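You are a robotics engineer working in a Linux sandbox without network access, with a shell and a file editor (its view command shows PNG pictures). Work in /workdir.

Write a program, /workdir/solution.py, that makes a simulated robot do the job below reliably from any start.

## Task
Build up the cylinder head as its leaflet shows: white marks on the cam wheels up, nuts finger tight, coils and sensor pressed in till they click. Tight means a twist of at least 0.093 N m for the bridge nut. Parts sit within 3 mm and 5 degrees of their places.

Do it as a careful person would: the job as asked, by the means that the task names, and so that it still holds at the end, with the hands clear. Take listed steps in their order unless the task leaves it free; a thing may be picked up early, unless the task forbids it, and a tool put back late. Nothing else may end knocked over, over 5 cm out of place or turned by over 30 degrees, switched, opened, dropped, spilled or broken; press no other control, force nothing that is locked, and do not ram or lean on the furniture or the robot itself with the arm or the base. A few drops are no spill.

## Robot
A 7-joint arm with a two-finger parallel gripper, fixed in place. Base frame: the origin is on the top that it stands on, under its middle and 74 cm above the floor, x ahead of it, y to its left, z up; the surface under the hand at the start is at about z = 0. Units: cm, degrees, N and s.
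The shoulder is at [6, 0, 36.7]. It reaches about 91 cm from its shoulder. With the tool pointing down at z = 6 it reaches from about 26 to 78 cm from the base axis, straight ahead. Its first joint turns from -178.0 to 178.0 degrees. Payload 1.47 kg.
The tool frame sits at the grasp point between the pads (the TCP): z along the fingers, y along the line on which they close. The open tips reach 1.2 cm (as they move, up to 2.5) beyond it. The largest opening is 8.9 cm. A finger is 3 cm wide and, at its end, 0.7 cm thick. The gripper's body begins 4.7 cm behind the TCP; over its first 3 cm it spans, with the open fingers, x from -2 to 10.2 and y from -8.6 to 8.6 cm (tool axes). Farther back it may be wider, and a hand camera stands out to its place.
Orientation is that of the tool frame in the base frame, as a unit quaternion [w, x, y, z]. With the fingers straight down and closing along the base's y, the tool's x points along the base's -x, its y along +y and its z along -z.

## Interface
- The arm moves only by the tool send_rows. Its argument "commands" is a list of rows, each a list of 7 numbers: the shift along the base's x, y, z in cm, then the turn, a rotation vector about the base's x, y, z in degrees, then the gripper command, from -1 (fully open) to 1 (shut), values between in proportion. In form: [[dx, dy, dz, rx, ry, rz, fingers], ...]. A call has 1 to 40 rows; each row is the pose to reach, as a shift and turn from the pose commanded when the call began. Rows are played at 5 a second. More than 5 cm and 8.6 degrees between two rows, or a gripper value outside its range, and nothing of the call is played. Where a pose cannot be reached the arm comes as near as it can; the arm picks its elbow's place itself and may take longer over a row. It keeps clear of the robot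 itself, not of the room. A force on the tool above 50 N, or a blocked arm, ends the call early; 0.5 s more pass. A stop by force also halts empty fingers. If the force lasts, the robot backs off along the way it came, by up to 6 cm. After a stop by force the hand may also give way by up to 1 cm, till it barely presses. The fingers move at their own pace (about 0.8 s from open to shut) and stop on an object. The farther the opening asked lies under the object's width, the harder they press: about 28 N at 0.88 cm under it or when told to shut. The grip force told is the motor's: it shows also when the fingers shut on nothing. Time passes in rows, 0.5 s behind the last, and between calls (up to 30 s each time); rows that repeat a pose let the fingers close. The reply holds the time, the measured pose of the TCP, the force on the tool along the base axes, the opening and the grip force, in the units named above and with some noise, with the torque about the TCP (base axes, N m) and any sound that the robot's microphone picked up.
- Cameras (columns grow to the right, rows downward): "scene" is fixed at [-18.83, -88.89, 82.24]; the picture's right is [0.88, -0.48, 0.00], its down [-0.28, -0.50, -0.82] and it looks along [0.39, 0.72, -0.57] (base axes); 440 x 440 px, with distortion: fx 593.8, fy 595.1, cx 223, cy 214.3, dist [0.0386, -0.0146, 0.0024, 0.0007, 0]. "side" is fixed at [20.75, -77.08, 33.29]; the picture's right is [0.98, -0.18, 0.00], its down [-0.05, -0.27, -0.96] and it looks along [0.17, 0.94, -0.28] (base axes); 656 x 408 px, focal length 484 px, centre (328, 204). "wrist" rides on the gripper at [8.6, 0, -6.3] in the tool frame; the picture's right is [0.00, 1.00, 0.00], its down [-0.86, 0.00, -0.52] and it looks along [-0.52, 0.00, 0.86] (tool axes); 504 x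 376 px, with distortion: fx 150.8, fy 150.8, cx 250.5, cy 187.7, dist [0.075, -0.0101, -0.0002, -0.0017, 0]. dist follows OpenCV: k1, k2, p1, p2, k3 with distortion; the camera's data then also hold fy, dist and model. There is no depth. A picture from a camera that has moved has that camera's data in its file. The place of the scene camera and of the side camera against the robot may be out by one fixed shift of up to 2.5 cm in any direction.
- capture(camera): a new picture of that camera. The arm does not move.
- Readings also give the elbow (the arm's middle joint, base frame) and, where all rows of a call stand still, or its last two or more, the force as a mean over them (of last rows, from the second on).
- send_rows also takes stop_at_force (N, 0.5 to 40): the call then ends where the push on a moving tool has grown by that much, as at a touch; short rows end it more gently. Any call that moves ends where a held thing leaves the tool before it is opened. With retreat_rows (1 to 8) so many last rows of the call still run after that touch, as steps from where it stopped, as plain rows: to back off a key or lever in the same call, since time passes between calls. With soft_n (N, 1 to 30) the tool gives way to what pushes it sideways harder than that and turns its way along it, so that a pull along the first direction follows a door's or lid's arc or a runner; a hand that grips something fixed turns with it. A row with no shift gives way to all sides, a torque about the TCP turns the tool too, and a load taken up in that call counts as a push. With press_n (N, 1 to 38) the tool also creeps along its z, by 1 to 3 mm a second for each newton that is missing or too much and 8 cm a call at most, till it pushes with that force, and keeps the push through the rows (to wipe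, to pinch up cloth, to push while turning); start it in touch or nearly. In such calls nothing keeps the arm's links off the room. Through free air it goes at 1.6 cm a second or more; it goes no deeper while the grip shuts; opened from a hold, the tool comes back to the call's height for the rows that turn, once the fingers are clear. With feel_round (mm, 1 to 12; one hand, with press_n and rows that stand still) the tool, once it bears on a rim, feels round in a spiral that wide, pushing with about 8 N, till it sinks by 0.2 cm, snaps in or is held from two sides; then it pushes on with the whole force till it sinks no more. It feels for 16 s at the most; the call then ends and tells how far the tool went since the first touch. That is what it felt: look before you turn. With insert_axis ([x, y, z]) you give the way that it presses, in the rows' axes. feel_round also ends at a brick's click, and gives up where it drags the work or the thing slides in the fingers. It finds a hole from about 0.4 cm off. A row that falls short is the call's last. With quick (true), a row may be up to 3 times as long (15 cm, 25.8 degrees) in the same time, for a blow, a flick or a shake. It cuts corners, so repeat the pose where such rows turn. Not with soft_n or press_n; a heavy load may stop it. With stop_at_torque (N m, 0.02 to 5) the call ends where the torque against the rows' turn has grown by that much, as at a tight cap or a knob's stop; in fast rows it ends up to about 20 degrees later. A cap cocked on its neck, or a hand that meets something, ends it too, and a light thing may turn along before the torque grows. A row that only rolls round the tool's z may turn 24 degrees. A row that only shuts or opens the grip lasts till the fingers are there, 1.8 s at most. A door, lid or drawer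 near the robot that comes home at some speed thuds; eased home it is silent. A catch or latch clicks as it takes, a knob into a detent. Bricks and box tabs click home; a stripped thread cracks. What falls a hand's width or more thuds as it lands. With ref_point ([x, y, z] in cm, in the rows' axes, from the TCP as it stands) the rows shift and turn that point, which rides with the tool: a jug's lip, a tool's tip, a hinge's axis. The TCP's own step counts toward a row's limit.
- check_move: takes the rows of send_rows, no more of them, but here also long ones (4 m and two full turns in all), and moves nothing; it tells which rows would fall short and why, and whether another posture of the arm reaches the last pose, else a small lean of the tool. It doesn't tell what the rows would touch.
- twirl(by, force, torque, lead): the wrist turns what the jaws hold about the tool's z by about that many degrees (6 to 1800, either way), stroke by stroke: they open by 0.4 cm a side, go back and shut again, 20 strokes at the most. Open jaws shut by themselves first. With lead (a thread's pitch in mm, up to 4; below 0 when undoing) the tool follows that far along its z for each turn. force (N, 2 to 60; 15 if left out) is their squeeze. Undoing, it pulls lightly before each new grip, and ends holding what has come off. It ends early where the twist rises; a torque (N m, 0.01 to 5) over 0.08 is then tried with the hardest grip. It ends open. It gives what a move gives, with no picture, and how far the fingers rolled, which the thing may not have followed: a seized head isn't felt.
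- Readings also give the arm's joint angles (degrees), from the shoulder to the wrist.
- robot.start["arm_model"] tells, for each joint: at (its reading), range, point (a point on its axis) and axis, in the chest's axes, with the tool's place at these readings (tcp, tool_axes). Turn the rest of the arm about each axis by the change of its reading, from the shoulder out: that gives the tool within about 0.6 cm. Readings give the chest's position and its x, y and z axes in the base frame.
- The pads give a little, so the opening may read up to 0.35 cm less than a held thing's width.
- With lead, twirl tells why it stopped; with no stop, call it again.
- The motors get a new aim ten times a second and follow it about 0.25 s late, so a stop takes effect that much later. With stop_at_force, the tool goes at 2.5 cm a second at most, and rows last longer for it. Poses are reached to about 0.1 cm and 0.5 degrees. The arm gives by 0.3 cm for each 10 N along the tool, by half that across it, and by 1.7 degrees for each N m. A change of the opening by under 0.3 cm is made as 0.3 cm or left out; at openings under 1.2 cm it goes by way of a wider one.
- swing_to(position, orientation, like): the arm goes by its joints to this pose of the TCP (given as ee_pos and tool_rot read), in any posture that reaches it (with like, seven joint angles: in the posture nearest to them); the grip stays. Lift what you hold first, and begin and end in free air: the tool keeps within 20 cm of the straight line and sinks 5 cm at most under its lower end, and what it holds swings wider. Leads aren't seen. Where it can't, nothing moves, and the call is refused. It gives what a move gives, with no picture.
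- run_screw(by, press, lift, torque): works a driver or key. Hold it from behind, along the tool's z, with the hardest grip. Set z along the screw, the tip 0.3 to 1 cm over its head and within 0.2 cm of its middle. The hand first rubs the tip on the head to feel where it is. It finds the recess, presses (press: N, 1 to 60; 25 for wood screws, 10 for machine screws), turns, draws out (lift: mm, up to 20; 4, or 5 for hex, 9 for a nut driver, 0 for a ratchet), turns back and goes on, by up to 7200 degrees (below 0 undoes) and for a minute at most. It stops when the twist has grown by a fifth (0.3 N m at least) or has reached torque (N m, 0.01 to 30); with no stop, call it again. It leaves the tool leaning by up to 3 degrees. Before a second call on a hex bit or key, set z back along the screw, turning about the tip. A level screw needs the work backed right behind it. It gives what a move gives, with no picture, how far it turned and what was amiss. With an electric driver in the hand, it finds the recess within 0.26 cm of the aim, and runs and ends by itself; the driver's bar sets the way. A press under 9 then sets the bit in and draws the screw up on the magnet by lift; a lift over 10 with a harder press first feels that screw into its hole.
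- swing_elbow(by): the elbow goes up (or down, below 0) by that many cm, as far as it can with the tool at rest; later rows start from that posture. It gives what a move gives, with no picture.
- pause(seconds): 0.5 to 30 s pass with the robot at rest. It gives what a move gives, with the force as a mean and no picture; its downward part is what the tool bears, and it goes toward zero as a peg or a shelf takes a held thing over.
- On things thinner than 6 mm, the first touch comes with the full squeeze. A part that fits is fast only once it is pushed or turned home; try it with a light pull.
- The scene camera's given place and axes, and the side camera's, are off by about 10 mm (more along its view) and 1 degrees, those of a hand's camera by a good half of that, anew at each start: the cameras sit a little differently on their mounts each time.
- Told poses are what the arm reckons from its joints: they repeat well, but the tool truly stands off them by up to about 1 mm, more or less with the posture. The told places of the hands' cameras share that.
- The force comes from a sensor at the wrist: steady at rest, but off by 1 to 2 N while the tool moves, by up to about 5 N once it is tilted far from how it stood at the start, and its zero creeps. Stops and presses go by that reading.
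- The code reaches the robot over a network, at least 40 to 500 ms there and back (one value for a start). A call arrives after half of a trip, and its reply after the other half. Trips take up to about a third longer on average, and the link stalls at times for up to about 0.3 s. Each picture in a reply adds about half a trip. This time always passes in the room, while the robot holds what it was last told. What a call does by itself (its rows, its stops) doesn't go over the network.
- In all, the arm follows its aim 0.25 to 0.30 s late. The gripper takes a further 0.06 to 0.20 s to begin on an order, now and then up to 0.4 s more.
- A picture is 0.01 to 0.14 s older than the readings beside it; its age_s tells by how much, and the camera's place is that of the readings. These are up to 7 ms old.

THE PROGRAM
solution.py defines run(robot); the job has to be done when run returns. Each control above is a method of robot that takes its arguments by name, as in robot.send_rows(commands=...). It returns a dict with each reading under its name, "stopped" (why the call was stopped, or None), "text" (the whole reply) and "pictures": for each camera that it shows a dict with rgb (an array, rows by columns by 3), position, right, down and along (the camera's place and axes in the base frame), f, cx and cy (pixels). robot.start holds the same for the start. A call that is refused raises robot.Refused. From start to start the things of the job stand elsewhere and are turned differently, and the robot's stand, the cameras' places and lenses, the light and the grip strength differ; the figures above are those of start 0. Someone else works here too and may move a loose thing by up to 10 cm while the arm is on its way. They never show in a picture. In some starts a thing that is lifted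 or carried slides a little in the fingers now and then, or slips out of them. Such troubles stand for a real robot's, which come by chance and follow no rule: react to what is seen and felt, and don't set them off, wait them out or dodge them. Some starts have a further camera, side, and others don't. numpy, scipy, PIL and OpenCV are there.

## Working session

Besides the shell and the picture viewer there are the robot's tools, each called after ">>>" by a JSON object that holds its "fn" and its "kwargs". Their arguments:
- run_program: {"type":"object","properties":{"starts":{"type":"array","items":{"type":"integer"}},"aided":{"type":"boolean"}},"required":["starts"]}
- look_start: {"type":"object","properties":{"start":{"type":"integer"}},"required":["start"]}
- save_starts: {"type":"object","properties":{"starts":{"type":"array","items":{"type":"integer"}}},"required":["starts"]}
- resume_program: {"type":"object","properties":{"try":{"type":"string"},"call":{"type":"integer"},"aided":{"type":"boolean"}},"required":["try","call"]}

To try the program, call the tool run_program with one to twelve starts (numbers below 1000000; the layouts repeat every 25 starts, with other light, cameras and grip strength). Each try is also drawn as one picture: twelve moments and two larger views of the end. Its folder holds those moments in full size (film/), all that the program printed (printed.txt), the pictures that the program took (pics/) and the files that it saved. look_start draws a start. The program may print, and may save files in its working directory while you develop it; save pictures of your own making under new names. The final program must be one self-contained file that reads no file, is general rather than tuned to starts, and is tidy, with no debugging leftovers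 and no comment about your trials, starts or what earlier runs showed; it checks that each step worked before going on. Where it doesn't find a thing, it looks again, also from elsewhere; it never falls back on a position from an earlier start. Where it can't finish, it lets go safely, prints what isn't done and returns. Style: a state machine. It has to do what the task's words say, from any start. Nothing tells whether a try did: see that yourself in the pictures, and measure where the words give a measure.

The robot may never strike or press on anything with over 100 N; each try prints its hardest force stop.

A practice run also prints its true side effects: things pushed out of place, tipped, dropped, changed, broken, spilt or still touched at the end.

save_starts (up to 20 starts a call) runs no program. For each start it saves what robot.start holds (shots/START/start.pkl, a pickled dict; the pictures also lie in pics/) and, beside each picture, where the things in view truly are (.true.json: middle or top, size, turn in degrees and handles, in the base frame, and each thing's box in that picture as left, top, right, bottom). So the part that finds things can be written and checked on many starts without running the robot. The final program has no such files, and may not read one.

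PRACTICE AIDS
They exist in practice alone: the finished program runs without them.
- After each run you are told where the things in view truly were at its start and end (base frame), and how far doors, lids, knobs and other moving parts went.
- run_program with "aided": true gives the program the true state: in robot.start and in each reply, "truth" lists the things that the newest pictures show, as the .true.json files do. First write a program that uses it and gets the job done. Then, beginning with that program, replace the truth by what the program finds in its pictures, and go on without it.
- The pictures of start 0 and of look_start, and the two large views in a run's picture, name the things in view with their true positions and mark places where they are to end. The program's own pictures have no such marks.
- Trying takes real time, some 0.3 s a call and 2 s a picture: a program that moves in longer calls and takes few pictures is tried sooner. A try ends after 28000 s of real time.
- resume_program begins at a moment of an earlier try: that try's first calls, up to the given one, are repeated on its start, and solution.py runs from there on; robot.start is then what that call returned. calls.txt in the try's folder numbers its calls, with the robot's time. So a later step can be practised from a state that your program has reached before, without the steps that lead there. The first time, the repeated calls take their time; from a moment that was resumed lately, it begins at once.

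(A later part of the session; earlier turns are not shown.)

```bash
cd /workdir && cat src/00_head.py src/10_geometry.py src/20_robot.py src/30_things.py
```

```text
"""Builds up a cylinder head as its leaflet shows.

The job is a state machine (see Job). It surveys the bench with the wrist camera, measures the head and
the camera's mounting, and then fits the parts in the leaflet's order. Each part is looked at again before
it is gripped, is checked in the fingers and at its seat, and is set down and gripped anew where the first
grip does not allow fitting it. Units: cm, degrees, N.
"""
import itertools
import re
from contextlib import suppress
from dataclasses import dataclass, field, replace
from enum import Enum, auto
from functools import cached_property, lru_cache

import cv2
import numpy as np
from scipy.spatial import ConvexHull
from scipy.spatial.transform import Rotation

X, Y, Z = np.eye(3)


# ---------------------------------------------------------------------------------------------------------
# Poses (4 x 4 matrices, or stacks of them) and solids
# ---------------------------------------------------------------------------------------------------------

def shift(x=0.0, y=0.0, z=0.0):
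    x, y, z = np.broadcast_arrays(x, y, z)
    pose = np.tile(np.eye(4), x.shape + (1, 1))
    pose[..., :3, 3] = np.stack([x, y, z], -1)
    return pose


def turn(axis, degrees=1.0):
    """A turn about an axis through the origin; the axis's length scales the angle."""
    vector = np.radians(degrees)[..., None] * np.asarray(axis, float)
    pose = np.tile(np.eye(4), vector.shape[:-1] + (1, 1))
    pose[..., :3, :3] = Rotation.from_rotvec(vector.reshape(-1, 3)).as_matrix().reshape(pose[..., :3, :3].shape)
    return pose


def inverse(pose):
    return np.linalg.inv(pose)


def apply(pose, points):
    return np.asarray(points, float) @ np.swapaxes(pose[..., :3, :3], -1, -2) + (
        pose[..., None, :3, 3] if np.ndim(points) > 1 else pose[..., :3, 3])


def moved(pose, offset):
    """The pose shifted along the base axes."""
    return shift(*np.moveaxis(np.asarray(offset, float), -1, 0)) @ pose


def turn_between(start, end):
    """Rotation vector, in degrees about the base axes, that leads from one pose to the other."""
    return Rotation.from_matrix(end[..., :3, :3] @ np.swapaxes(start[..., :3, :3], -1, -2)).as_rotvec(degrees=True)


def blend(start, end, shares):
    """Poses on the straight way between two poses."""
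    shares = np.asarray(shares, float)
    poses = turn(turn_between(start, end), shares) @ start
    poses[..., :3, 3] = start[:3, 3] + shares[..., None] * (end[:3, 3] - start[:3, 3])
    return poses


def length(vectors):
    return np.linalg.norm(vectors, axis=-1)


def unit(vectors):
    return vectors / np.maximum(length(vectors), 1e-9)[..., None]


def wrap(degrees, period=360.0):
    return (degrees + period / 2) % period - period / 2


def heading(vector):
    return np.degrees(np.arctan2(vector[..., 1], vector[..., 0]))


def angle_between(a, b):
    return np.degrees(np.arccos(np.clip(np.sum(unit(a) * unit(b), -1), -1, 1)))


def spread(low, high, step):
    """Evenly spaced values from low to high, at most a step apart."""
    if high - low < 1e-6:
        return np.array([(low + high) / 2])
    return np.linspace(low, high, int(np.ceil((high - low) / step - 1e-6)) + 1)


def product(*axes):
    """All combinations of the given values, as one flat array for each axis."""
    return [values.ravel() for values in np.meshgrid(*axes, indexing="ij")]


@dataclass
class Solid:
    """A box, or a cylinder round its own z axis, centred on its pose."""
    pose: np.ndarray
    half: np.ndarray
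    round: bool = False

    def at(self, pose):
        return Solid(pose @ self.pose, self.half, self.round)

    def grown(self, margin):
        return Solid(self.pose, self.half + margin, self.round)

    def local(self, points):
        return (points - self.pose[:3, 3]) @ self.pose[:3, :3]

    def distance(self, points):
        """Signed distance of the points from the surface."""
        local = np.abs(self.local(points))
        if self.round:
            over = [np.hypot(local[..., 0], local[..., 1]) - self.half[0], local[..., 2] - self.half[2]]
        else:
            over = [local[..., k] - self.half[k] for k in range(3)]
        return np.sqrt(sum(np.maximum(o, 0) ** 2 for o in over)) + np.minimum(np.maximum.reduce(over), 0)

    def entry(self, eye, rays):
        """How many of its own lengths each ray from the eye goes till it meets the solid; infinite if it misses."""
        start, way = self.local(eye), rays @ self.pose[:3, :3] + 1e-9
        near, far = -(np.copysign(self.half, way) + start) / way, (np.copysign(self.half, way) - start) / way
        enter, leave = np.maximum.reduce(near.T), np.minimum.reduce(far.T)
        if self.round:
            a, b = way[:, 0] ** 2 + way[:, 1] ** 2, way[:, :2] @ start[:2]
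            root = np.sqrt(np.maximum(b * b - a * (start[:2] @ start[:2] - self.half[0] ** 2), 0))
            enter, leave = np.maximum(enter, (-b - root) / a), np.minimum(leave, (-b + root) / a)
        return np.where((enter < leave) & (leave > 0), enter, np.inf)

    def edges(self, eye, step):
        """Points on the edges, and on a cylinder's outline as the eye sees it, and the edges' directions there."""
        def inner(half):
            return spread(-half, half, step / 2 if half < step else step)[1:-1]

        if self.round:
            radius, eye = self.half[0], self.local(eye)
            count = max(16, int(2 * np.pi * radius / step))
            rim, rim_z = product(np.arange(count) * 2 * np.pi / count, np.unique([-self.half[2], self.half[2]]))
            opening = np.arccos(min(radius / length(eye[:2] + 1e-9), 1.0))
            side, side_z = product(np.arctan2(eye[1], eye[0]) + np.array([-opening, opening]), inner(self.half[2]))
            angle = np.r_[rim, side]
            points = np.stack([radius * np.cos(angle), radius * np.sin(angle), np.r_[rim_z, side_z]], -1)
            ways = np.r_[np.cross(Z, points[:len(rim)]) / radius, np.tile(Z, (len(side), 1))]
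        else:
            lines = [np.stack(product(*[inner(h) if k == axis else np.unique([-h, h]) for k, h in enumerate(self.half)]), -1)
                     for axis in range(3)]
            points, ways = np.concatenate(lines), np.repeat(np.eye(3), [len(line) for line in lines], 0)
        return apply(self.pose, points), ways @ self.pose[:3, :3].T

    def balls(self, largest=1.5):
        """Rows of (x, y, z, radius): balls that line the solid from within."""
        radius = min(self.half.min(), largest)
        inner = self.half - radius
        if self.round:
            count = max(1, int(np.ceil(2 * np.pi * inner[0] / (1.2 * radius))))
            angle, z = product(np.arange(count) * 2 * np.pi / count, spread(-inner[2], inner[2], 1.2 * radius))
            centres = np.stack([inner[0] * np.cos(angle), inner[0] * np.sin(angle), z], -1)
        else:
            centres = np.stack(product(*[spread(-h, h, 1.4 * radius) for h in inner]), -1)
            centres = centres[(np.abs(centres) > inner - 1e-6).any(-1)]
        return np.c_[apply(self.pose, centres), np.full(len(centres), radius)]


def box(xs, ys, zs):
    spans = np.array([xs, ys, zs], float)
    return Solid(shift(*spans.mean(1)), np.abs(spans[:, 1] - spans[:, 0]) / 2)


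def cylinder(radius, zs, x=0.0, y=0.0):
    return Solid(shift(x, y, np.mean(zs)), np.array([radius, radius, abs(zs[1] - zs[0]) / 2]), True)


def circle(radius, z, x=0.0, y=0.0):
    return cylinder(radius, (z, z), x, y)


def rod(radius, xs, y=0.0, z=0.0):
    return cylinder(radius, xs).at(shift(0, y, z) @ turn(Y, 90.0))


def lattice(xs=0.0, ys=0.0, zs=0.0):
    return np.stack(product(xs, ys, zs), -1).astype(float)


def ring(radius, z, count=8):
    return apply(turn(Z, np.arange(count) * 360.0 / count), [radius, 0, z])


def placed(solids, pose):
    return [solid.at(pose) for solid in solids]


def hidden(eye, points, solids):
    """Which of the points lie behind a solid, as the eye sees them."""
    covered = np.zeros(len(points), bool)
    if len(points) and solids:
        rays = points - eye
        middles, sizes = np.array([s.pose[:3, 3] for s in solids]) - eye, length(np.array([s.half for s in solids]))
        nearest = np.clip(middles @ rays.T / np.sum(rays ** 2, 1), 0, 1)[..., None] * rays
        for k in np.flatnonzero(length(nearest - middles[:, None]).min(1) < sizes):
            covered |= solids[k].entry(eye, rays) < 1
    return covered


def balls_of(solids):
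    return np.concatenate([solid.balls() for solid in solids])


def clearance(centres, radii, solids, enough=6.0):
    """For each set of balls (last but one axis), the least gap to the solids; gaps over `enough` are cut off."""
    flat = centres.reshape(-1, 3)
    radii = np.broadcast_to(radii, centres.shape[:-1]).ravel()
    gaps = np.full(len(flat), float(enough))
    reach = enough + radii.max()
    low, high = flat.min(0) - reach, flat.max(0) + reach
    for solid in solids:
        middle, extent = solid.pose[:3, 3], np.abs(solid.pose[:3, :3]) @ solid.half
        if (middle + extent < low).any() or (middle - extent > high).any():
            continue
        near = np.flatnonzero(np.abs(flat[:, 2] - middle[2]) < extent[2] + reach)
        for axis in (0, 1):
            near = near[np.abs(flat[near, axis] - middle[axis]) < extent[axis] + reach]
        gaps[near] = np.minimum(gaps[near], solid.distance(flat[near]) - radii[near])
    return gaps.reshape(centres.shape[:-1]).min(-1)


# ---------------------------------------------------------------------------------------------------------
# The robot's shape and kinematics
# ---------------------------------------------------------------------------------------------------------

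SHOULDER = np.array([6.0, 0.0, 36.7])
UPPER_ARM = np.array([5.25, 0.0, 29.3])
FOREARM = np.array([-7.75, 0.0, 34.25])
WRIST_TO_TCP = np.array([-7.6, 0.0, 24.68])
JOINT_AXES = (Z, Y, Z, Y, Z, Y, Z)
JOINT_LIMITS = np.array([[-175, 175], [-116, 118], [-175, 175], [-3, 181], [-175, 175], [-95, 178], [-175, 175]])
FULL_GAP = 8.9
POINTING_DOWN = turn(X, 180.0)
CAMERA_MOUNT = shift(8.6, 0, -6.3) @ turn(Y, -31.1) @ turn(Z, 90.0)

BENCH = box((-150, 150), (-150, 150), (-5, 0))
STAND = [box((-13.6, 13.6), (-13.1, 22.1), (7, 10)), cylinder(11.2, (0, 7)), cylinder(3.2, (10, 150), -10, 17),
         cylinder(7.0, (10, 27), 6), cylinder(6.4, (27, 42), 6)]

# Balls (x, y, z, radius) on the links, by the number of the joint that carries them.
LINK_BALLS = {
    1: [(0, 0, 0, 5.6), (0, 5, 0, 5.6), (0, 9, 0, 5.4)],
    2: [(0, 9.5, 5, 4.8), (0, 9, 11.5, 4.8), (0, 4.5, 12, 4.8), (0, 0, 12, 4.8), (0, 0, 18, 4.8), (1.5, 0, 24, 5)],
    4: [(0, 0, 0, 5.2), (0, -4, 0, 5), (0, -8, 0, 4.8), (-4, -8, 1, 4.4), (-7.75, -7, 3, 4.4), (-7.75, -3, 6, 4.4),
        (-7.75, 0, 10, 4.4), (-7.75, 0, 16, 4.4)],
    5: [(0, 0, -13, 4.2), (0, -4, -10, 4.2), (0, -7.5, -6, 4), (0, -8, 0, 4), (0, -4, 0, 4)],
    6: [(0, 0, 0, 4.2), (-4, 0, 0, 4), (-7.6, 0, -0.5, 4), (-7.6, 0, 3, 4), (-7.6, 0, 6.5, 4)],
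}


def tip_reach(gap):
    """How far the finger tips stand beyond the TCP at this opening."""
    return float(np.interp(gap, [0, 0.9, 1.8, 3.1, 4.5, 5.6, 6.7, 7.8, 8.9],
                           [2.45, 2.5, 2.53, 2.48, 2.38, 2.2, 1.96, 1.65, 1.23]))


@lru_cache(maxsize=None)
def finger_solids(gap):
    tip, face = tip_reach(gap), gap / 2
    elbow_y, elbow_z = np.interp(gap, [0, 2.2, 8.9], [4.5, 5.3, 7.8]), np.interp(gap, [0, 2.2, 8.9], [-4.9, -5.3, -7.5])
    link = np.array([0, elbow_y - face - 1.2, elbow_z - tip + 4.8])
    one = [box((-1.55, 1.55), (face, face + 0.7), (tip - 4.3, tip)),
           box((-1.0, 1.0), (face + 0.3, face + 1.3), (tip - 4.3, tip - 1.3)),
           box((-1.3, 1.3), (face, face + 1.9), (tip - 5.6, tip - 4.0)),
           box((-1.1, 1.1), (-0.6, length(link) + 0.9), (-0.8, 0.8)).at(
               shift(0, face + 1.2, tip - 4.8) @ turn(X, np.degrees(np.arctan2(link[2], link[1]))))]
    return one + [solid.at(turn(Z, 180.0)) for solid in one]


PALM = [box((-2.6, 2.6), (-5.3, 5.3), (-10, -4.7)), box((-3.7, 3.7), (-5.3, 5.3), (-16.3, -9.5)),
        box((-5.8, -3.0), (-1.4, 1.4), (-12.7, -8.1))]
CAMERA_BODY = [box((-1.8, 1.8), (-1.6, 1.6), (-2.9, 0.3)).at(CAMERA_MOUNT),
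               box((0, 6.5), (-0.6, 0.6), (-0.6, 0.6)).at(shift(3.3, 0, -12.9) @ turn(Y, -37.0))]


@lru_cache(maxsize=None)
def finger_balls(gap):
    """Balls on the two finger tips and balls on the rest of the hand, in the tool frame."""
    fingers = balls_of(finger_solids(gap))
    tips = fingers[:, 2] > tip_reach(gap) - 3.0
    corners = lattice(BOTH * 1.55, np.outer(BOTH, gap / 2 + np.array([0, 0.7])).ravel(), tip_reach(gap))
    return np.r_[fingers[tips], np.c_[corners, np.zeros(8)]], np.concatenate([fingers[~tips], balls_of(PALM + CAMERA_BODY)])


def link_frames(joints):
    """The frames behind each of the seven joints; the last one is the tool's."""
    offsets = (SHOULDER, 0 * X, 0 * X, UPPER_ARM, FOREARM, 0 * X, WRIST_TO_TCP)
    frames, frame = [], np.eye(4)
    for k in range(7):
        frame = frame @ shift(*offsets[k]) @ turn(JOINT_AXES[k], joints[..., k] + (180.0 if k == 6 else 0.0))
        frames.append(frame)
    return frames


def tool_pose(joints):
    return link_frames(np.asarray(joints, float))[-1]


def postures(tools, rolls):
    """All joint solutions for the tool poses (n) at the given angles of the last joint (m), as (n, 4 m, 7).

    Solutions that do not exist are NaN.
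    """
    hand = tools[:, None, :3, :3] @ turn(Z, 180.0 - rolls)[:, :3, :3]
    reach = tools[:, None, :3, 3] - hand @ WRIST_TO_TCP - SHOULDER
    upper, fore = length(UPPER_ARM), length(FOREARM)
    stretched = np.arctan2(UPPER_ARM[0], UPPER_ARM[2]) - np.arctan2(FOREARM[0], FOREARM[2])
    seen = np.einsum("nmij,nmi->nmj", hand, reach)
    found = []
    with np.errstate(invalid="ignore"):
        q4 = stretched + np.arccos((length(reach) ** 2 - upper ** 2 - fore ** 2) / (2 * upper * fore))
        along = UPPER_ARM[0] * np.sin(q4) + UPPER_ARM[2] * np.cos(q4) + FOREARM[2]
        opening = np.arccos(along / np.hypot(seen[..., 0], seen[..., 2]))
        for side in (1, -1):
            q6 = side * opening - np.arctan2(seen[..., 0], seen[..., 2])
            q5 = np.pi - np.arctan2(seen[..., 1], np.cos(q6) * seen[..., 0] + np.sin(q6) * seen[..., 2])
            c4, s4, c5, s5, c6, s6 = (f(q) for q in (q4, q5, q6) for f in (np.cos, np.sin))
            up = np.stack([c6 * c5 * -s4 - s6 * c4, s5 * s4, s6 * c5 * -s4 + c6 * c4], -1)
            across = np.stack([c6 * s5, c5, s6 * s5], -1)
            up, across = (np.einsum("nmij,nmj->nmi", hand, vector) for vector in (up, across))
            q1, q2 = np.arctan2(up[..., 1], up[..., 0]), np.arccos(np.clip(up[..., 2], -1, 1))
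            q3 = np.arctan2(across[..., 2], -np.cross(across, up)[..., 2])
            for a, b, c in ((q1, q2, q3), (q1 + np.pi, -q2, q3 + np.pi)):
                found.append(np.stack([a, b, c, q4, q5, q6, np.radians(rolls) + 0 * q4], -1))
    joints = np.degrees(np.concatenate(found, 1))
    joints[..., [0, 2, 4, 5]] = wrap(joints[..., [0, 2, 4, 5]])
    return joints


def limit_margin(joints):
    return np.minimum(joints - JOINT_LIMITS[:, 0], JOINT_LIMITS[:, 1] - joints).min(-1)


def posture_cost(joints):
    """Low for postures with the elbow up and room left in each joint; infinite for impossible ones."""
    margin = limit_margin(joints)
    swivel = np.abs(np.sin(np.radians(joints[..., 1])) * np.sin(np.radians(joints[..., 2])))
    cost = (np.abs(joints[..., 2]) / 150 + 1.5 * swivel + np.abs(joints[..., 4]) / 150
            + np.maximum(12 - margin, 0) / 8 + np.maximum(np.abs(joints[..., 6]) - 130, 0) / 60
            + np.maximum(55 - joints[..., 3], 0) / 15)
    return np.where((margin > 2) & (joints[..., 3] > 33), cost, np.inf)


def arm_balls(joints):
    """Centres (..., n, 3) and radii (n) of the balls on the links, and the joint that carries each."""
    frames = link_frames(joints)
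    centres = [apply(frames[k - 1], np.array(balls)[:, :3]) for k, balls in LINK_BALLS.items()]
    radii, carriers = np.array([(ball[3], k) for k, balls in LINK_BALLS.items() for ball in balls]).T
    return np.concatenate(centres, -2), radii, carriers


# ---------------------------------------------------------------------------------------------------------
# The things on the bench
# ---------------------------------------------------------------------------------------------------------

Colour = Enum("Colour", "BENCH PINE GREY DULL DARK WHITE RED BLUE GREEN ORANGE")


@dataclass
class Mark:
    """Points, in a thing's frame, that show a colour in every picture or, if not `present`, never do.

    `share` is the part of them that can be seen at a time.
    """
    colour: Colour
    points: np.ndarray
    present: bool = True
    share: float = 1.0


@dataclass(eq=False)
class Rest:
    """A way to stand or lie, how far height, roll and pitch may differ from it, and how high a holder encloses it."""
    pose: np.ndarray
    slack: tuple = (0.0, 0.0, 0.0)
    enclosed: float = 0.0


@dataclass(eq=False)
class Kind:
    """What a thing is like. `outlines` are the edges that show in pictures, `grain` the size of its marks.

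    The first of its `rests` is the way that it is put down on the bench.
    """
    name: str
    solids: list
    outlines: list
    marks: list
    grain: float
    rests: tuple = (Rest(np.eye(4)),)

    @cached_property
    def balls(self):
        return balls_of(self.solids)

    @cached_property
    def middle(self):
        return (self.balls[:, :3].min(0) + self.balls[:, :3].max(0)) / 2

    @cached_property
    def size(self):
        """How far it reaches from its middle."""
        return np.max(length(self.balls[:, :3] - self.middle) + self.balls[:, 3])

    @cached_property
    def is_round(self):
        return all(solid.round and length(solid.pose[:2, 3]) < 1e-6 for solid in self.solids)


@dataclass(eq=False)
class Thing:
    kind: Kind
    pose: np.ndarray
    rest: Rest = None
    score: float = 0.0

    @property
    def solids(self):
        return placed(self.kind.solids, self.pose)

    @property
    def middle(self):
        return apply(self.pose, self.kind.middle)


BOTH = np.array([-1.0, 1.0])


def frame_points(x, y, z, step):
    """Points on a level rectangle round the z axis."""
    return np.r_[lattice(spread(-x, x, step), BOTH * y, z), lattice(BOTH * x, spread(-y, y, step)[1:-1], z)]


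def lying(height, pitch=0.0):
    """The pose of a round part whose z axis lies along the bench, its origin at that height."""
    return shift(0, 0, height) @ turn(Y, 90.0 - pitch)


# The head's frame: origin on the bench under the deck's middle, x toward the sensor's boss, y toward "EX".
BORES = lattice([-6.1, -2.3, 2.3, 6.1], BOTH * 4.2, 7.0)
WELLS = lattice(BOTH * 4.2, 0, 7.0)
STUDS = lattice(BOTH * 9.6, BOTH * 6.63, 12.5)
BOSS = np.array([12.9, 0.0, 8.2])


def head_kind():
    deck = box((-10.55, 10.55), (-7.85, 7.85), (0, 7))
    walls = [box(BOTH + end * 9.57, ys, (7, 9.6)) for end in BOTH for ys in ((-7.75, -5.43), (-3, 3), (5.43, 7.75))]
    saddles = [box(BOTH + end * 9.57, (-7, 7), (7, 8.4)) for end in BOTH]
    studs = [cylinder(0.37, (9.6, z), x, y) for x, y, z in STUDS]
    boss = cylinder(1.6, (4.5, BOSS[2]), BOSS[0])
    flanks = [box((-11, 11), (-7.85, 7.85), (0, 6.6)), box((-7.5, 7.5), (-9.6, 9.6), (1.5, 5.5))]
    holes = ([circle(1.43, z, x, y) for x, y, z in BORES] + [circle(1.05, z, x, y) for x, y, z in WELLS]
             + [circle(radius, 7, 0, y) for y in BOTH * 6.45 for radius in (1.07, 0.6)]
             + [circle(radius, BOSS[2], BOSS[0]) for radius in (1.6, 0.93)])
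    marks = [Mark(Colour.GREY, np.r_[lattice(0, 0, 4), frame_points(9.3, 6.5, 4, 5)]),
             Mark(Colour.GREY, np.r_[frame_points(12.5, 10.5, 7, 6), frame_points(6, 4, 12, 6)], False),
             Mark(Colour.GREY, np.r_[frame_points(9.6, 7, 6.5, 4), lattice(BOTH * 9.6, [-6.6, 0, 6.6], 9)]),
             Mark(Colour.GREY, lattice([12.3, 13.5], BOTH * 0.6, 7.5))]
    return Kind("cylinder head", [deck, *walls, *saddles, *studs, boss, *flanks], walls + studs + holes, marks, 1.5)


def leaflet_kind():
    """Its frame: origin at the middle of its foot, x toward the reader."""
    lean = turn(Y, -30.0)
    sheet = box((-0.3, 0), (-21, 21), (0, 30.3)).at(lean)
    marks = [Mark(Colour.WHITE, apply(lean, lattice(0, [0, -18, -9, 9, 18], [2, 14, 27]))),
             Mark(Colour.BENCH, np.r_[lattice(2.5, spread(-20, 20, 5)), lattice([-2, -6], BOTH * 24)]),
             Mark(Colour.WHITE, apply(lean, lattice(0, spread(-19.5, 19.5, 5), 1.2)))]
    prop = [box((-20, -6), (-21, 21), (0, 9)), box((-20, -11), (-21, 21), (9, 18))]
    return Kind("leaflet", [sheet, *prop], [sheet], marks, 2.0)


def slab_kind(name, x, y, z):
    slab = box((-x, x), (-y, y), (0, z))
    marks = [Mark(Colour.PINE, np.r_[lattice(0, 0, z / 2), frame_points(x - 0.9, y - 0.9, z - 0.3, 4)]),
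             Mark(Colour.PINE, lattice(spread(-x, x, 4), BOTH * (y + 1.5), z), False),
             Mark(Colour.PINE, lattice(BOTH * (x + 1.5), spread(-y, y, 3), z), False)]
    return Kind(name, [slab], [slab], marks, 1.2)


def rack_kind():
    spine = box((-9.5, 9.5), (-2.05, 2.05), (0, 0.8))
    bars = [box(BOTH * 0.8 + end * 9.57, ys, (0, z)) for end in BOTH
            for ys, z in (((-7, 7), 2.7), ((-7, -5.9), 4), ((-3.3, 3.3), 4), ((5.9, 7), 4))]
    outlines = [spine] + [box(BOTH * 0.8 + end * 9.57, (-7, 7), (0, 4)) for end in BOTH]
    marks = [Mark(Colour.PINE, lattice([0, -6, -3, 3, 6], [0, -1.2, 1.2], 0.6)),
             Mark(Colour.PINE, lattice(BOTH * 9.57, [-6.4, -2.2, 0, 2.2, 6.4], 3.2)),
             Mark(Colour.PINE, np.r_[lattice(spread(-6, 6, 3), BOTH * 3.5, 0.8), frame_points(12, 9, 3, 6)], False)]
    return Kind("camshaft rack", [spine, *bars], outlines, marks, 1.0)


def tappet_kind():
    body = cylinder(1.4, (0, 2.6))
    marks = [Mark(Colour.GREY, np.r_[lattice(0, 0, 2.6), ring(0.95, 2.6, 6)]), Mark(Colour.GREY, ring(2.1, 2.6), False)]
    return Kind("tappet", [body], [circle(1.4, 2.5), circle(1.15, 2.6)], marks, 0.5, (Rest(shift()), Rest(shift(z=1.0), enclosed=1.5)))


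def camshaft_kind(name, colour):
    """Its frame: x along the shaft from the wheel to the tail, z toward the white mark."""
    lobes = [-4.0, -0.25, 4.4, 8.25]
    wheel, white_mark = rod(3.1, (-12.05, -11.05)), box((-12.7, -11.0), (-0.3, 0.3), (1.5, 3.15))
    shaft = ([rod(1.6, BOTH * 0.15 + x) for x in (-8.9, -6.1)] + [rod(1.5, BOTH * 0.65 + x) for x in lobes]
             + [rod(1.18, (-8.9, -6.1)), rod(1.18, (10.55, 12.7)), rod(1.02, (-11.1, 10.6))])
    noses = [rod(0.85, BOTH * 0.65 + x, 1.35 * side) for x, side in zip(lobes, (1, 1, -1, -1))]
    marks = [Mark(colour, apply(shift(-11.55) @ turn(Y, 90.0), np.roll(ring(2.3, 0, 10), -2, 0))),
             Mark(Colour.GREY, lattice(spread(-8, 12, 2))),
             Mark(Colour.GREY, np.r_[lattice([-2.1, 2.1, 6.3, 11], BOTH * 2.2), lattice(14.2, [-1, 0, 1])], False)]
    rests = [Rest(shift(z=2.3) @ turn(Y, 4.5), (0.3, 10, 2)), Rest(shift(z=4.0), (0.3, 10, 2)),
             Rest(shift(z=4.2) @ turn(Y, -5.0), (1.5, 10, 7))]
    return Kind(name, [wheel, *shaft, *noses], [wheel, white_mark, *shaft, *noses], marks, 0.8, rests)


def bridge_kind():
    parts = [box((-5.55, 5.55), (-0.98, 0.98), (0, 2.15))] + [cylinder(1.03, (0, 2.05), end * 6.63) for end in BOTH]
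    holes = [circle(0.43, 2.05, end * 6.63) for end in BOTH]
    marks = [Mark(Colour.GREY, lattice([0, -1.8, 1.8, -3.6, 3.6, -5.4, 5.4], 0, 1.8)),
             Mark(Colour.GREY, lattice(spread(-6, 6, 3), BOTH * 2.2, 2.1), False),
             Mark(Colour.GREY, lattice(BOTH * 7.1, BOTH * 0.4, 1.9)),
             Mark(Colour.GREY, lattice(BOTH * 8.8, [-1, 0, 1], 2.1), False)]
    return Kind("bridge", parts, parts + holes, marks, 0.8)


def nut_kind():
    parts = [cylinder(0.8, (0, 0.25)), cylinder(0.68, (0.25, 1.35))]
    marks = [Mark(Colour.DARK, np.r_[lattice(0, 0, 0.65), ring(0.35, 0.65, 4)]), Mark(Colour.DARK, ring(1.6, 0.9), False),
             Mark(Colour.GREY, ring(1.8, 0.9), False)]
    return Kind("nut", parts, [*parts, circle(0.4, 1.35)], marks, 0.4)


def coil_kind():
    """Its frame, like the sensor's: origin at the tip, z along the body."""
    parts = [cylinder(1.0, (0, 2.6)), cylinder(1.0, (2.6, 9.75)), cylinder(1.43, (9.75, 12.45)), cylinder(0.8, (12.45, 13.6)),
             cylinder(1.5, (10.1, 10.78))]
    marks = [Mark(Colour.DULL, lattice(0, 0, [11.7, 0.7, 1.3, 1.9]), share=0.8),
             Mark(Colour.ORANGE, ring(1.45, 10.45, 12), share=0.25),
             Mark(Colour.GREY, lattice(0, 0, [*spread(3.5, 9, 1.2), 11.7, 12.9]), share=0.55),
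             Mark(Colour.GREY, lattice(0, BOTH * 2.1, [1, 4, 7]), False)]
    rests = [Rest(lying(0.95, 3.3), (0.5, 0, 6)), Rest(shift()), Rest(shift(z=1.0), (0.6, 1, 1), 3.6)]
    return Kind("coil", parts, parts, marks, 0.7, rests)


def sensor_kind():
    parts = [cylinder(0.8, (0, 2.4)), cylinder(1.3, (2.4, 4.3)), cylinder(0.8, (4.3, 5.5)), cylinder(0.85, (1.53, 1.88))]
    marks = [Mark(Colour.GREEN, np.r_[lattice(0, 0, [3.4, 4.8]), ring(0.7, 3.4, 4)]), Mark(Colour.GREY, lattice(0, 0, [0.4, 0.8])),
             Mark(Colour.GREEN, np.r_[lattice(0, 0, [0.3, 6.6]), lattice(0, BOTH * 2.1, 3.4)], False)]
    rests = [Rest(lying(1.3), (0.2, 0, 8)), Rest(lying(2.6), (0.5, 0, 12)), Rest(shift()), Rest(shift(z=1.2), (0.3, 1, 1), 3.6)]
    return Kind("sensor", parts, parts, marks, 0.5, rests)


HEAD, LEAFLET, RACK = head_kind(), leaflet_kind(), rack_kind()
TRAY, BOARD = slab_kind("tappet tray", 12.0, 5.8, 1.5), slab_kind("coil board", 10.5, 3.4, 3.6)
INLET_CAM, EXHAUST_CAM = camshaft_kind("inlet camshaft", Colour.BLUE), camshaft_kind("exhaust camshaft", Colour.RED)
TAPPET, BRIDGE, NUT, COIL, SENSOR = tappet_kind(), bridge_kind(), nut_kind(), coil_kind(), sensor_kind()

# How many there are of each loose thing, in the order of looking for them, and the score from which a find counts.
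STOCK = {TRAY: (1, 0.5), BOARD: (1, 0.5), RACK: (1, 0.45), INLET_CAM: (1, 0.45), EXHAUST_CAM: (1, 0.45), SENSOR: (1, 0.47),
         COIL: (2, 0.5), BRIDGE: (2, 0.62), TAPPET: (8, 0.52), NUT: (4, 0.66)}


@dataclass(eq=False)
class Seat:
    """A part's place in the head's frame.

    The part can first touch the head `entry` above that pose, and is let go when it is at most `release` above it.
    """
    kind: Kind
    pose: np.ndarray
    entry: float
    release: float = 0.0

    @property
    def clicks(self):
        return self.kind in (COIL, SENSOR)


SEATS = ([Seat(TAPPET, shift(x, y, 5.4), 1.6, 0.6) for x, y, _ in BORES]
         + [Seat(INLET_CAM, shift(-2.07, -4.2, 9.6), 1.8), Seat(EXHAUST_CAM, shift(-2.07, 4.2, 9.6), 1.8)]
         + [Seat(BRIDGE, shift(x, 0, 9.6) @ turn(Z, 90.0), 2.9) for x in BOTH * 9.6]
         + [Seat(NUT, shift(x, y, 11.7), 0.8, 0.8) for x, y, _ in STUDS[[0, 3, 1, 2]]]
         + [Seat(COIL, shift(x, y, 2.7), 4.3, 0.3) for x, y, _ in WELLS] + [Seat(SENSOR, shift(BOSS[0], 0, 5.8), 2.4, 0.5)])
```

```bash
cd /workdir && cat src/40_view.py src/50_fit.py src/55_search.py
```

```text
# ---------------------------------------------------------------------------------------------------------
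# Pictures of the wrist camera
# ---------------------------------------------------------------------------------------------------------

BENCH_COLOUR = np.array([1.27, 1.0, 0.79])


@dataclass
class Camera:
    """The wrist camera's told place on the tool, what that is off by, and the gains that take out its colour cast."""
    mount: np.ndarray
    correction: np.ndarray = field(default_factory=shift)
    gains: np.ndarray = field(default_factory=lambda: np.ones(3))

    def balance(self, views):
        colours = np.concatenate([view.rgb[:210:2, 100:400:2].reshape(-1, 3) for view in views]).astype(float)
        self.gains = np.ones(3)
        for _ in range(2):
            red, _, blue = (colours * self.gains).T
            bench = np.median(colours[(red - blue) / (red + blue + 10) > 0.15], 0)
            self.gains = BENCH_COLOUR * bench[1] / bench


def camera_pose(picture):
    pose = shift(*picture["position"])
    pose[:3, :3] = Rotation.from_matrix(np.array([picture[axis] for axis in ("right", "down", "along")]).T).as_matrix()
    return pose


def sample(image, pixels):
    flat = pixels.reshape(-1, 2).astype(np.float32)
    rows = np.resize(flat, (len(flat) // 1024 + 1, 1024, 2))
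    values = cv2.remap(image, rows, None, cv2.INTER_LINEAR, borderMode=cv2.BORDER_REPLICATE)
    return values.reshape(-1, *image.shape[2:])[:len(flat)].reshape(pixels.shape[:-1] + image.shape[2:])


def ramp(values, low, high):
    return np.clip((values - low) / (high - low), 0, 1)


def colour_maps(rgb, gains):
    """For each Colour, how surely each pixel shows it (0 to 255)."""
    red, green, blue = np.moveaxis(np.minimum(rgb * gains, 255 * gains.min()).astype(np.float32), -1, 0)
    red = np.where(rgb[..., 0] > 248, np.maximum(red, 1.75 * green - 0.75 * blue), red)
    warmth, redness = (red - blue) / (red + blue + 16), (red - green) / (red + green + 16)
    greenness, yellowness = (green - np.maximum(red, blue)) / (green + 16), (green - blue) / (red + 16)
    wooden = ramp(warmth, 0.07, 0.13) * ramp(warmth, 0.5, 0.4)
    pine_hue = ramp(cv2.blur(red - green, (3, 3)) / cv2.blur(red - blue, (3, 3)).clip(1), 0.52, 0.47)
    bare = wooden * (1 - pine_hue)
    level = np.median(green[bare > 0.7]) if (bare > 0.7).sum() > 2000 else 100.0
    nearby = (cv2.blur(bare * green, (31, 31)) + 0.03 * level) / (cv2.blur(bare, (31, 31)) + 0.03)
    pine = wooden * pine_hue * ramp(green / level, 0.6, 0.9)
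    grey = ramp(warmth, 0.12, 0.06) * ramp(warmth, -0.3, -0.2) * ramp(greenness, 0.2, 0.1)
    maps = {Colour.BENCH: wooden - pine, Colour.PINE: pine, Colour.GREY: grey,
            Colour.DARK: ramp(red / nearby, 0.85, 0.55),
            Colour.DULL: grey * ramp(green / nearby, 1.15, 0.8),
            Colour.WHITE: grey * ramp(green / level, 1.1, 1.45),
            Colour.RED: ramp(redness, 0.25, 0.38) * ramp(yellowness, 0.2, 0.12),
            Colour.BLUE: ramp(warmth, -0.15, -0.28), Colour.GREEN: ramp(greenness, 0.08, 0.18),
            Colour.ORANGE: ramp(warmth, 0.26, 0.36) * ramp(redness, 0.13, 0.18) * ramp(red / nearby, 0.6, 0.9)}
    return {colour: (255 * shown).astype(np.uint8) for colour, shown in maps.items()}


@lru_cache(maxsize=None)
def pixel_rays(size, focal, centre, lens):
    """Unit rays, in the camera's frame, through every second pixel."""
    rows, columns = product(np.arange(0.5, size[0], 2), np.arange(0.5, size[1], 2))
    matrix = np.array([[focal[0], 0, centre[0]], [0, focal[1], centre[1]], [0, 0, 1]])
    flat = cv2.undistortPoints(np.stack([columns, rows], -1)[:, None], matrix, np.array(lens))[:, 0]
    return unit(np.c_[flat, np.ones(len(flat))])


class View:
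    """One picture, with the place that it was taken from and the hand that shows in it."""

    def __init__(self, picture, camera, gap):
        self.camera, self.rgb, self.told = camera, np.asarray(picture["rgb"]), camera_pose(picture)
        self.focal = np.array([picture["f"], picture.get("fy", picture["f"])])
        self.centre = np.array([picture["cx"], picture["cy"]])
        self.lens = np.array(picture.get("dist", np.zeros(5)), float)
        self.tool = self.told @ inverse(camera.mount)
        self.hand = placed(finger_solids(round(gap, 1)) + PALM[:1], self.tool)

    @property
    def pose(self):
        return self.told @ self.camera.correction

    @property
    def eye(self):
        return self.pose[:3, 3]

    def local(self, points):
        return (points - self.eye) @ self.pose[:3, :3]

    def pixels(self, local):
        """Where points of the camera's frame show; those out of its sight land far outside the picture."""
        x, y = np.moveaxis(local[..., :2] / np.maximum(local[..., 2:], 1e-3), -1, 0)
        k1, k2, p1, p2, k3 = self.lens
        square = np.minimum(x * x + y * y, 4.5)
        radial = 1 + square * (k1 + square * (k2 + square * k3))
        bent = [x * radial + 2 * p1 * x * y + p2 * (square + 2 * x * x), y * radial + 2 * p2 * x * y + p1 * (square + 2 * y * y)]
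        return np.where(square[..., None] < 4.5, np.stack(bent, -1) * self.focal + self.centre, -99.0)

    def inside(self, pixels, border=2):
        return ((pixels >= border) & (pixels < np.array(self.rgb.shape[1::-1]) - 1 - border)).all(-1)

    def sees(self, points, solids=()):
        return self.inside(self.pixels(self.local(points))) & ~hidden(self.eye, points, [*self.hand, *solids])

    @cached_property
    def colours(self):
        return colour_maps(self.rgb, self.camera.gains)

    def depths(self, solids):
        """For every second pixel, how far away the nearest of the solids is."""
        rays = pixel_rays(*(tuple(v) for v in (self.rgb.shape[:2], self.focal, self.centre, self.lens))) @ self.pose[:3, :3].T
        depths = np.full(len(rays), np.inf)
        for solid in solids:
            way = solid.pose[:3, 3] - self.eye
            beside = way @ way - solid.half @ solid.half
            near = np.flatnonzero(rays @ way > np.sqrt(beside)) if beside > 0 else slice(None)
            depths[near] = np.minimum(depths[near], solid.entry(self.eye, rays[near]))
        return depths.reshape((self.rgb.shape[0] + 1) // 2, -1).astype(np.float32)


# ---------------------------------------------------------------------------------------------------------
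# Measuring a thing's pose by its edges
# ---------------------------------------------------------------------------------------------------------

EDGE_STEP = 0.5
CLEAR_EDGE = 0.07


def nudge(values):
    """The pose that shifts by the first three values and turns by the last three."""
    return moved(turn(values[..., 3:]), values[..., :3])


def edges_in_sight(view, thing, blockers):
    """Points on those of the thing's edges that the view shows, and the edges' directions, in the thing's frame."""
    kind, eye = thing.kind, apply(inverse(thing.pose), view.eye)
    points, ways = (np.concatenate(both) for both in zip(*[solid.edges(eye, 0.55 * kind.grain) for solid in kind.outlines]))
    shown = np.flatnonzero(view.sees(apply(thing.pose, points), blockers))
    shown = shown[~hidden(eye, points[shown], [solid.grown(-0.02) for solid in kind.solids])]
    return points[shown], ways[shown]


def edge_profiles(view, pose, points, ways, frame, span):
    """For each edge point: the picture's contrast across that edge, to `span` pixels either way, and the
    pixels by which the point moves across it for nudges of the thing (in `frame`) and of the camera."""
    points, ways, axes = apply(pose, points), ways @ pose[:3, :3].T, view.pose[:3, :3]
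    local = view.local(points)
    pixels = view.pixels(local)
    slope = np.stack([(view.pixels(local + 0.01 * axis) - pixels) / 0.01 for axis in np.eye(3)], -1)
    along = unit(np.einsum("nij,nj->ni", slope, ways @ axes))
    across = along[:, ::-1] * [1, -1]
    offsets = np.arange(-span - EDGE_STEP, span + 1.5 * EDGE_STEP, EDGE_STEP)
    spots = (pixels[:, None, None] + offsets[:, None, None] * across[:, None, None]
             + np.array([-1.0, 0, 1])[:, None] * along[:, None, None])
    colours = sample(view.rgb, spots).mean(2)
    contrast = length(colours[:, 2:] - colours[:, :-2]) / (colours[:, 1:-1].mean((1, 2))[:, None] + 40) / np.sqrt(3)
    pull = np.einsum("ni,nij->nj", across, slope)
    push = pull @ axes.T @ frame[:3, :3]
    levers = apply(inverse(frame), points)
    return contrast, np.c_[push, np.radians(np.cross(levers, push)), -pull, -np.radians(np.cross(local, pull))]


def best_nudge(contrast, motion, span):
    """The nudge, in units of its reach, that lays most edge points on contrast: a search that narrows down."""
    strength = contrast ** 2 / (contrast ** 2 + CLEAR_EDGE ** 2)
    strength = (strength - strength.mean(1, keepdims=True)).astype(np.float32)
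    random = np.random.default_rng(0)
    best = np.zeros((1, motion.shape[1]))
    for width, blur in ((0.55, 2.0), (0.25, 1.5), (0.12, 1.0), (0.05, 0.7), (0.02, 0.7)):
        tries = np.r_[best, np.clip(best[random.integers(len(best), size=400)]
                                    + width * random.normal(size=(400, motion.shape[1])), -1.2, 1.2)]
        columns = np.clip(np.rint((tries @ motion.T + span) / EDGE_STEP), 0, strength.shape[1] - 1).astype(int)
        scores = cv2.GaussianBlur(strength, (9, 1), blur)[np.arange(len(strength)), columns].mean(1)
        best = tries[np.argsort(0.01 * np.sum(tries ** 2, 1) - scores)[:8]]
    return best[0]


def nearest_edges(contrast, span):
    """For each profile, the offset in pixels of the clear edge nearest its middle, and how clear that is (0 to 1)."""
    before, middle, after = contrast[:, :-2], contrast[:, 1:-1], contrast[:, 2:]
    offsets = np.arange(1, contrast.shape[1] - 1) * EDGE_STEP - span
    offsets = offsets + EDGE_STEP * 0.5 * (after - before) / np.maximum(2 * middle - before - after, 1e-6)
    strength = np.where((middle >= before) & (middle > after), middle ** 2 / (middle ** 2 + CLEAR_EDGE ** 2), 0)
    chosen = np.arange(len(contrast)), np.argmax(strength / (1 + (offsets / 1.2) ** 2), 1)
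    return np.clip(offsets[chosen], -span, span), strength[chosen]


def fit_edges(thing, views, reach, frame=None, blockers=(), camera_reach=np.zeros(6)):
    """Moves the thing, and the camera's correction, until the thing's edges lie on those in the views.

    `reach` tells how far the thing may be off along and about the axes of `frame` (by default the base axes at
    its middle). Returns the share of its edges that are then found, or None if too little of it is in sight.
    """
    frame = shift(*thing.middle) if frame is None else frame
    reach, camera = np.r_[reach, camera_reach].astype(float), views[0].camera
    free, done = reach > 0, np.zeros(12)
    for turn_number, span in enumerate((10, 2.5, 2.5, 2.5, 2.5)):
        if turn_number < 2:
            seen = [(view, edges_in_sight(view, thing, blockers)) for view in views]
            if sum(len(points) for _, (points, _) in seen) < 12:
                return None
        profiles = [edge_profiles(view, thing.pose, *edges, frame, span) for view, edges in seen if len(edges[0])]
        contrast, motion = (np.concatenate(both) for both in zip(*profiles))
        motion, step = (motion * reach)[:, free], np.zeros(12)
        offsets, strength = nearest_edges(contrast, span)
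        if span == 10 and free.any():
            thinned = slice(None, None, len(contrast) // 600 + 1)
            step[free] = best_nudge(contrast[thinned], motion[thinned], span)
        elif free.any():
            for _ in range(4):
                weights = strength / (1 + ((offsets - motion @ step[free]) / 0.5) ** 2) / 0.6 ** 2
                step[free] = np.linalg.solve(motion.T * weights @ motion + np.eye(free.sum()),
                                             motion.T * weights @ offsets - done[free])
        done += step
        thing.pose = frame @ nudge((step * reach)[:6]) @ inverse(frame) @ thing.pose
        camera.correction = camera.correction @ nudge((step * reach)[6:])
    return float(np.mean(strength * (np.abs(offsets - motion @ step[free]) < 0.9)))


def pose_as_gripped(thing, views, blockers):
    """A part's pose from the views of the hand's way down to it, the last one with the fingers shut on it."""
    frame = views[-1].tool @ shift(z=1.5)
    fit_edges(thing, views, [0.2, 0.2, 0.25, 0, 0, 0], None, blockers)
    sway = 0.0 if thing.kind.size < 2.5 else 1.5
    fit_edges(thing, views[-1:], [0.1, 0.25, 0, sway, 0, sway], frame, blockers)
    return thing.pose


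def pose_in_fingers(thing, view):
    """A held part's pose. It counts as having slid only where that explains the view clearly better."""
    frame, slid = view.tool @ shift(z=1.5), Thing(thing.kind, thing.pose)
    steady = fit_edges(Thing(thing.kind, thing.pose), [view], [0.05, 0.05, 0, 0, 0, 0], frame) or 0.0
    edges = fit_edges(slid, [view], [0.7, 0.08, 0.7, 1.0, 10.0, 0.5], frame) or 0.0
    return slid.pose if edges > max(steady + 0.25, 0.35) else thing.pose


# ---------------------------------------------------------------------------------------------------------
# Finding things by their colours
# ---------------------------------------------------------------------------------------------------------

class Evidence:
    """What several views together show at points in space, leaving out what known solids hide."""

    def __init__(self, views, solids):
        self.views, self.solids = views, []
        self.depths = [view.depths([solid.grown(0.25) for solid in view.hand]) for view in views]
        self.cover(solids)

    def cover(self, solids):
        self.solids += solids
        grown = [solid.grown(0.25) for solid in solids]
        self.depths = [np.minimum(depths, view.depths(grown)) for view, depths in zip(self.views, self.depths)]

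    def shows(self, colour, points, unseen=0.5):
        """How surely the points show the colour, from 0 to 1."""
        weights = np.full(points.shape[:-1], 6e-5)
        total = unseen * weights
        for view, depths in zip(self.views, self.depths):
            local = view.local(points).astype(np.float32)
            pixels, distance = view.pixels(local), np.sqrt(np.einsum("...i,...i", local, local))
            inside = view.inside(pixels)
            column, row = np.moveaxis((pixels * inside[..., None] + 0.5).astype(np.int32), -1, 0)
            weight = (inside & (distance < depths[row // 2, column // 2])) / distance ** 2
            total, weights = total + weight * view.colours[colour][row, column] / 255, weights + weight
        return total / weights

    def agreement(self, marks, poses):
        """How well the views bear out the marks at each pose, from 0 to 1."""
        scores = np.ones(len(poses))
        for mark in marks:
            shown = self.shows(mark.colour, apply(poses, mark.points), 0.25 * mark.share).mean(-1)
            scores *= np.minimum(shown / mark.share, 1) if mark.present else 1 - shown
        return scores ** (1 / len(marks))


def apart(points, scores, distance, count):
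    """Indices of the best points, no two of them nearer than the distance."""
    left, chosen = np.argsort(-scores), []
    while len(left) and len(chosen) < count:
        chosen.append(left[0])
        left = left[length(points[left] - points[left[0]]) > distance]
    return np.array(chosen, int)


def rough_poses(kind, rest, evidence, area, count):
    """The poses, in one way of resting, that agree best with the views on a coarse grid over the area."""
    anchor = apply(rest.pose, kind.marks[0].points[0])
    spots = area.spots(kind.grain) + anchor[2] * Z
    shown = evidence.shows(kind.marks[0].colour, spots, 0.0)
    spots = spots[np.argsort(-shown)[:min(np.sum(shown > 0.35), 1500)]]
    radius = max(length(apply(rest.pose, mark.points)[:, :2] - anchor[:2]).max() for mark in kind.marks)
    yaws = spread(0, 360, np.degrees(1.6 * kind.grain / radius))[:-1] if radius > 3 else [0.0]
    poses = moved(turn(Z, yaws) @ moved(rest.pose, -anchor), spots[:, None]).reshape(-1, 4, 4)
    scores = np.ones(len(poses))
    for mark in kind.marks:
        thinned = Mark(mark.colour, mark.points[::len(poses) * len(mark.points) // 200000 + 1], mark.present, mark.share)
        scores *= evidence.agreement([thinned], poses) + 0.02
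        kept = np.argsort(-scores)[:max(len(poses) // 4, 3000)]
        poses, scores = poses[kept], scores[kept]
    ends = apply(poses, np.array([mark.points[-1] for mark in kind.marks])).reshape(len(poses), 3 * len(kind.marks))
    return poses[apart(ends, scores, 4 * kind.grain, count)], radius


def level_frame(thing):
    """A frame at the thing's middle: z up, x along the way that the thing lies."""
    axis = thing.pose[:3, 0] if abs(thing.pose[2, 0]) < 0.7 else thing.pose[:3, 2]
    return shift(*thing.middle) @ turn(Z, heading(axis))


def polish(thing, evidence, radius):
    """Moves the thing to where its marks agree best with the views, and tells how well they do."""
    kind, random, frame = thing.kind, np.random.default_rng(0), level_frame(thing)
    reach = np.r_[2 * kind.grain, 2 * kind.grain, thing.rest.slack, np.degrees(3 * kind.grain / radius)]
    best = np.zeros((1, 6))
    for width in (0.45, 0.25, 0.12):
        tries = np.r_[best, np.clip(best[random.integers(len(best), size=120)] + width * random.normal(size=(120, 6)), -1, 1)]
        poses = frame @ nudge(tries * reach) @ inverse(frame) @ thing.pose
        scores = evidence.agreement(kind.marks, poses) - 0.02 * np.mean(tries[:, 2:5] ** 2, 1)
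        best = tries[np.argsort(-scores)[:10]]
    thing.pose = frame @ nudge(best.mean(0) * reach) @ inverse(frame) @ thing.pose
    return scores.max()


def candidates(kind, evidence, area, count):
    """Things of the kind that the views suggest in the area, with their scores, the likeliest first."""
    found = []
    for rest in kind.rests:
        poses, radius = rough_poses(kind, rest, evidence, area, count)
        for thing in [Thing(kind, pose, rest) for pose in poses[evidence.agreement(kind.marks, poses) > 0.35]]:
            found.append((polish(thing, evidence, radius), thing))
    return sorted(found, key=lambda pair: -pair[0])


class Area:
    """A convex part of the bench, given by points that it holds."""

    def __init__(self, points, margin=0.0):
        around = (np.asarray(points)[:, None, :2] + ring(max(margin, 0.01), 0, 16)[:, :2]).reshape(-1, 2)
        self.hull, self.inset = ConvexHull(around), max(-margin, 0.0)

    def depth(self, points):
        """How far inside its border the points lie."""
        return -(points[..., :2] @ self.hull.equations[:, :2].T + self.hull.equations[:, 2]).max(-1) - self.inset

    def spots(self, step):
        low, high = self.hull.min_bound, self.hull.max_bound
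        spots = lattice(spread(low[0], high[0], step), spread(low[1], high[1], step))
        return spots[self.depth(spots) > 0]


def bench_area(evidence):
    """The part of the bench that the views show within the arm's reach."""
    axis = spread(-100, 100, 1.5)
    spots = lattice(axis + SHOULDER[0], axis)
    wooden = (evidence.shows(Colour.BENCH, spots, 0.0) > 0.6) & (length(spots - SHOULDER * X) < 100)
    wooden = cv2.morphologyEx(wooden.reshape(len(axis), -1).astype(np.uint8), cv2.MORPH_OPEN, np.ones((3, 3), np.uint8))
    return Area(spots[wooden.ravel() > 0], -1.0)


def fit_resting(thing, views, blockers, scale=1.0):
    """Fits the edges of a thing that rests on the bench; see fit_edges."""
    grain = scale * thing.kind.grain
    yaw = 0.0 if thing.kind.is_round and thing.pose[2, 2] > 0.9 else np.degrees(2 * grain / thing.kind.size)
    return fit_edges(thing, views, np.r_[grain, grain, thing.rest.slack, yaw], level_frame(thing), blockers)


def overlap(thing, solids):
    """How deep the thing reaches into the solids, apart from the end of it that stands in a holder."""
    centres, radii = apply(thing.pose, thing.kind.balls[:, :3]), thing.kind.balls[:, 3]
    free = centres[:, 2] > thing.rest.enclosed
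    return -clearance(centres[free], radii[free], solids, 0.0)


def find(kind, evidence, area, count=1):
    """Up to `count` things of the kind that both colours and edges bear out; each gets its `score`."""
    likely, found = [], []
    for colours, thing in candidates(kind, evidence, area, count + 3):
        if colours > 0.5 and len(likely) < 2 * count + 4 and overlap(thing, evidence.solids) < 0.9:
            edges = fit_resting(thing, evidence.views, evidence.solids) or 0.0
            thing.score = evidence.agreement(kind.marks, thing.pose[None])[0] * (0.5 + 0.5 * edges)
            likely.append(thing)
    for thing in sorted(likely, key=lambda thing: -thing.score):
        if len(found) < count and all(overlap(thing, other.solids) < 0.4 for other in found):
            found.append(thing)
    return found


def share_showing(colour, points, views, blockers, farthest):
    """The share of the points in sight that show the colour, or None if too few of them are in sight."""
    total, count = 0.0, 0
    for view in views:
        near = points[length(points - view.eye) < farthest]
        seen = near[view.sees(near, [solid.grown(0.4) for solid in blockers])]
        total += np.sum(sample(view.colours[colour], view.pixels(view.local(seen)))) / 255 if len(seen) else 0
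        count += len(seen)
    return total / count if count >= len(points) else None


def is_gone(thing, views, blockers):
    """Whether the views show the bare bench where it is thought to be."""
    for mark in thing.kind.marks:
        own, bench = (share_showing(colour, apply(thing.pose, mark.points), views, blockers, 60 * thing.kind.grain)
                      for colour in (mark.colour, Colour.BENCH))
        if mark.present and own is not None and own < 0.25 * mark.share and bench > 0.6:
            return True
    return False


def calibrate(head, views, blockers):
    """Fits the head and the camera's correction together, and tells what share of the head's edges is found."""
    camera, rough, results = views[0].camera, head.pose, []
    for depth in (0.0, -1.4, 1.4):
        head.pose, camera.correction = rough, shift(z=depth)
        for scale in (1.0, 0.5):
            edges = fit_edges(head, views, scale * np.array([1.2, 1.2, 0, 0, 0, 3]), None, blockers,
                              scale * np.array([0.8, 0.8, 0.9, 1.4, 1.4, 1.4]))
        results.append((edges or 0.0, head.pose, camera.correction))
    _, head.pose, camera.correction = max(results, key=lambda result: result[0])
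    boss = replace(HEAD, outlines=HEAD.outlines[-2:])
    head.pose = max((head.pose, head.pose @ turn(Z, 180.0)),
                    key=lambda pose: fit_edges(Thing(boss, pose), views, np.zeros(6), None, blockers) or 0.0)
    return fit_edges(head, views, [0.3, 0.3, 0, 0, 0, 0.6], None, blockers, [0.2, 0.2, 0.2, 0.4, 0.4, 0.4]) or 0.0
```

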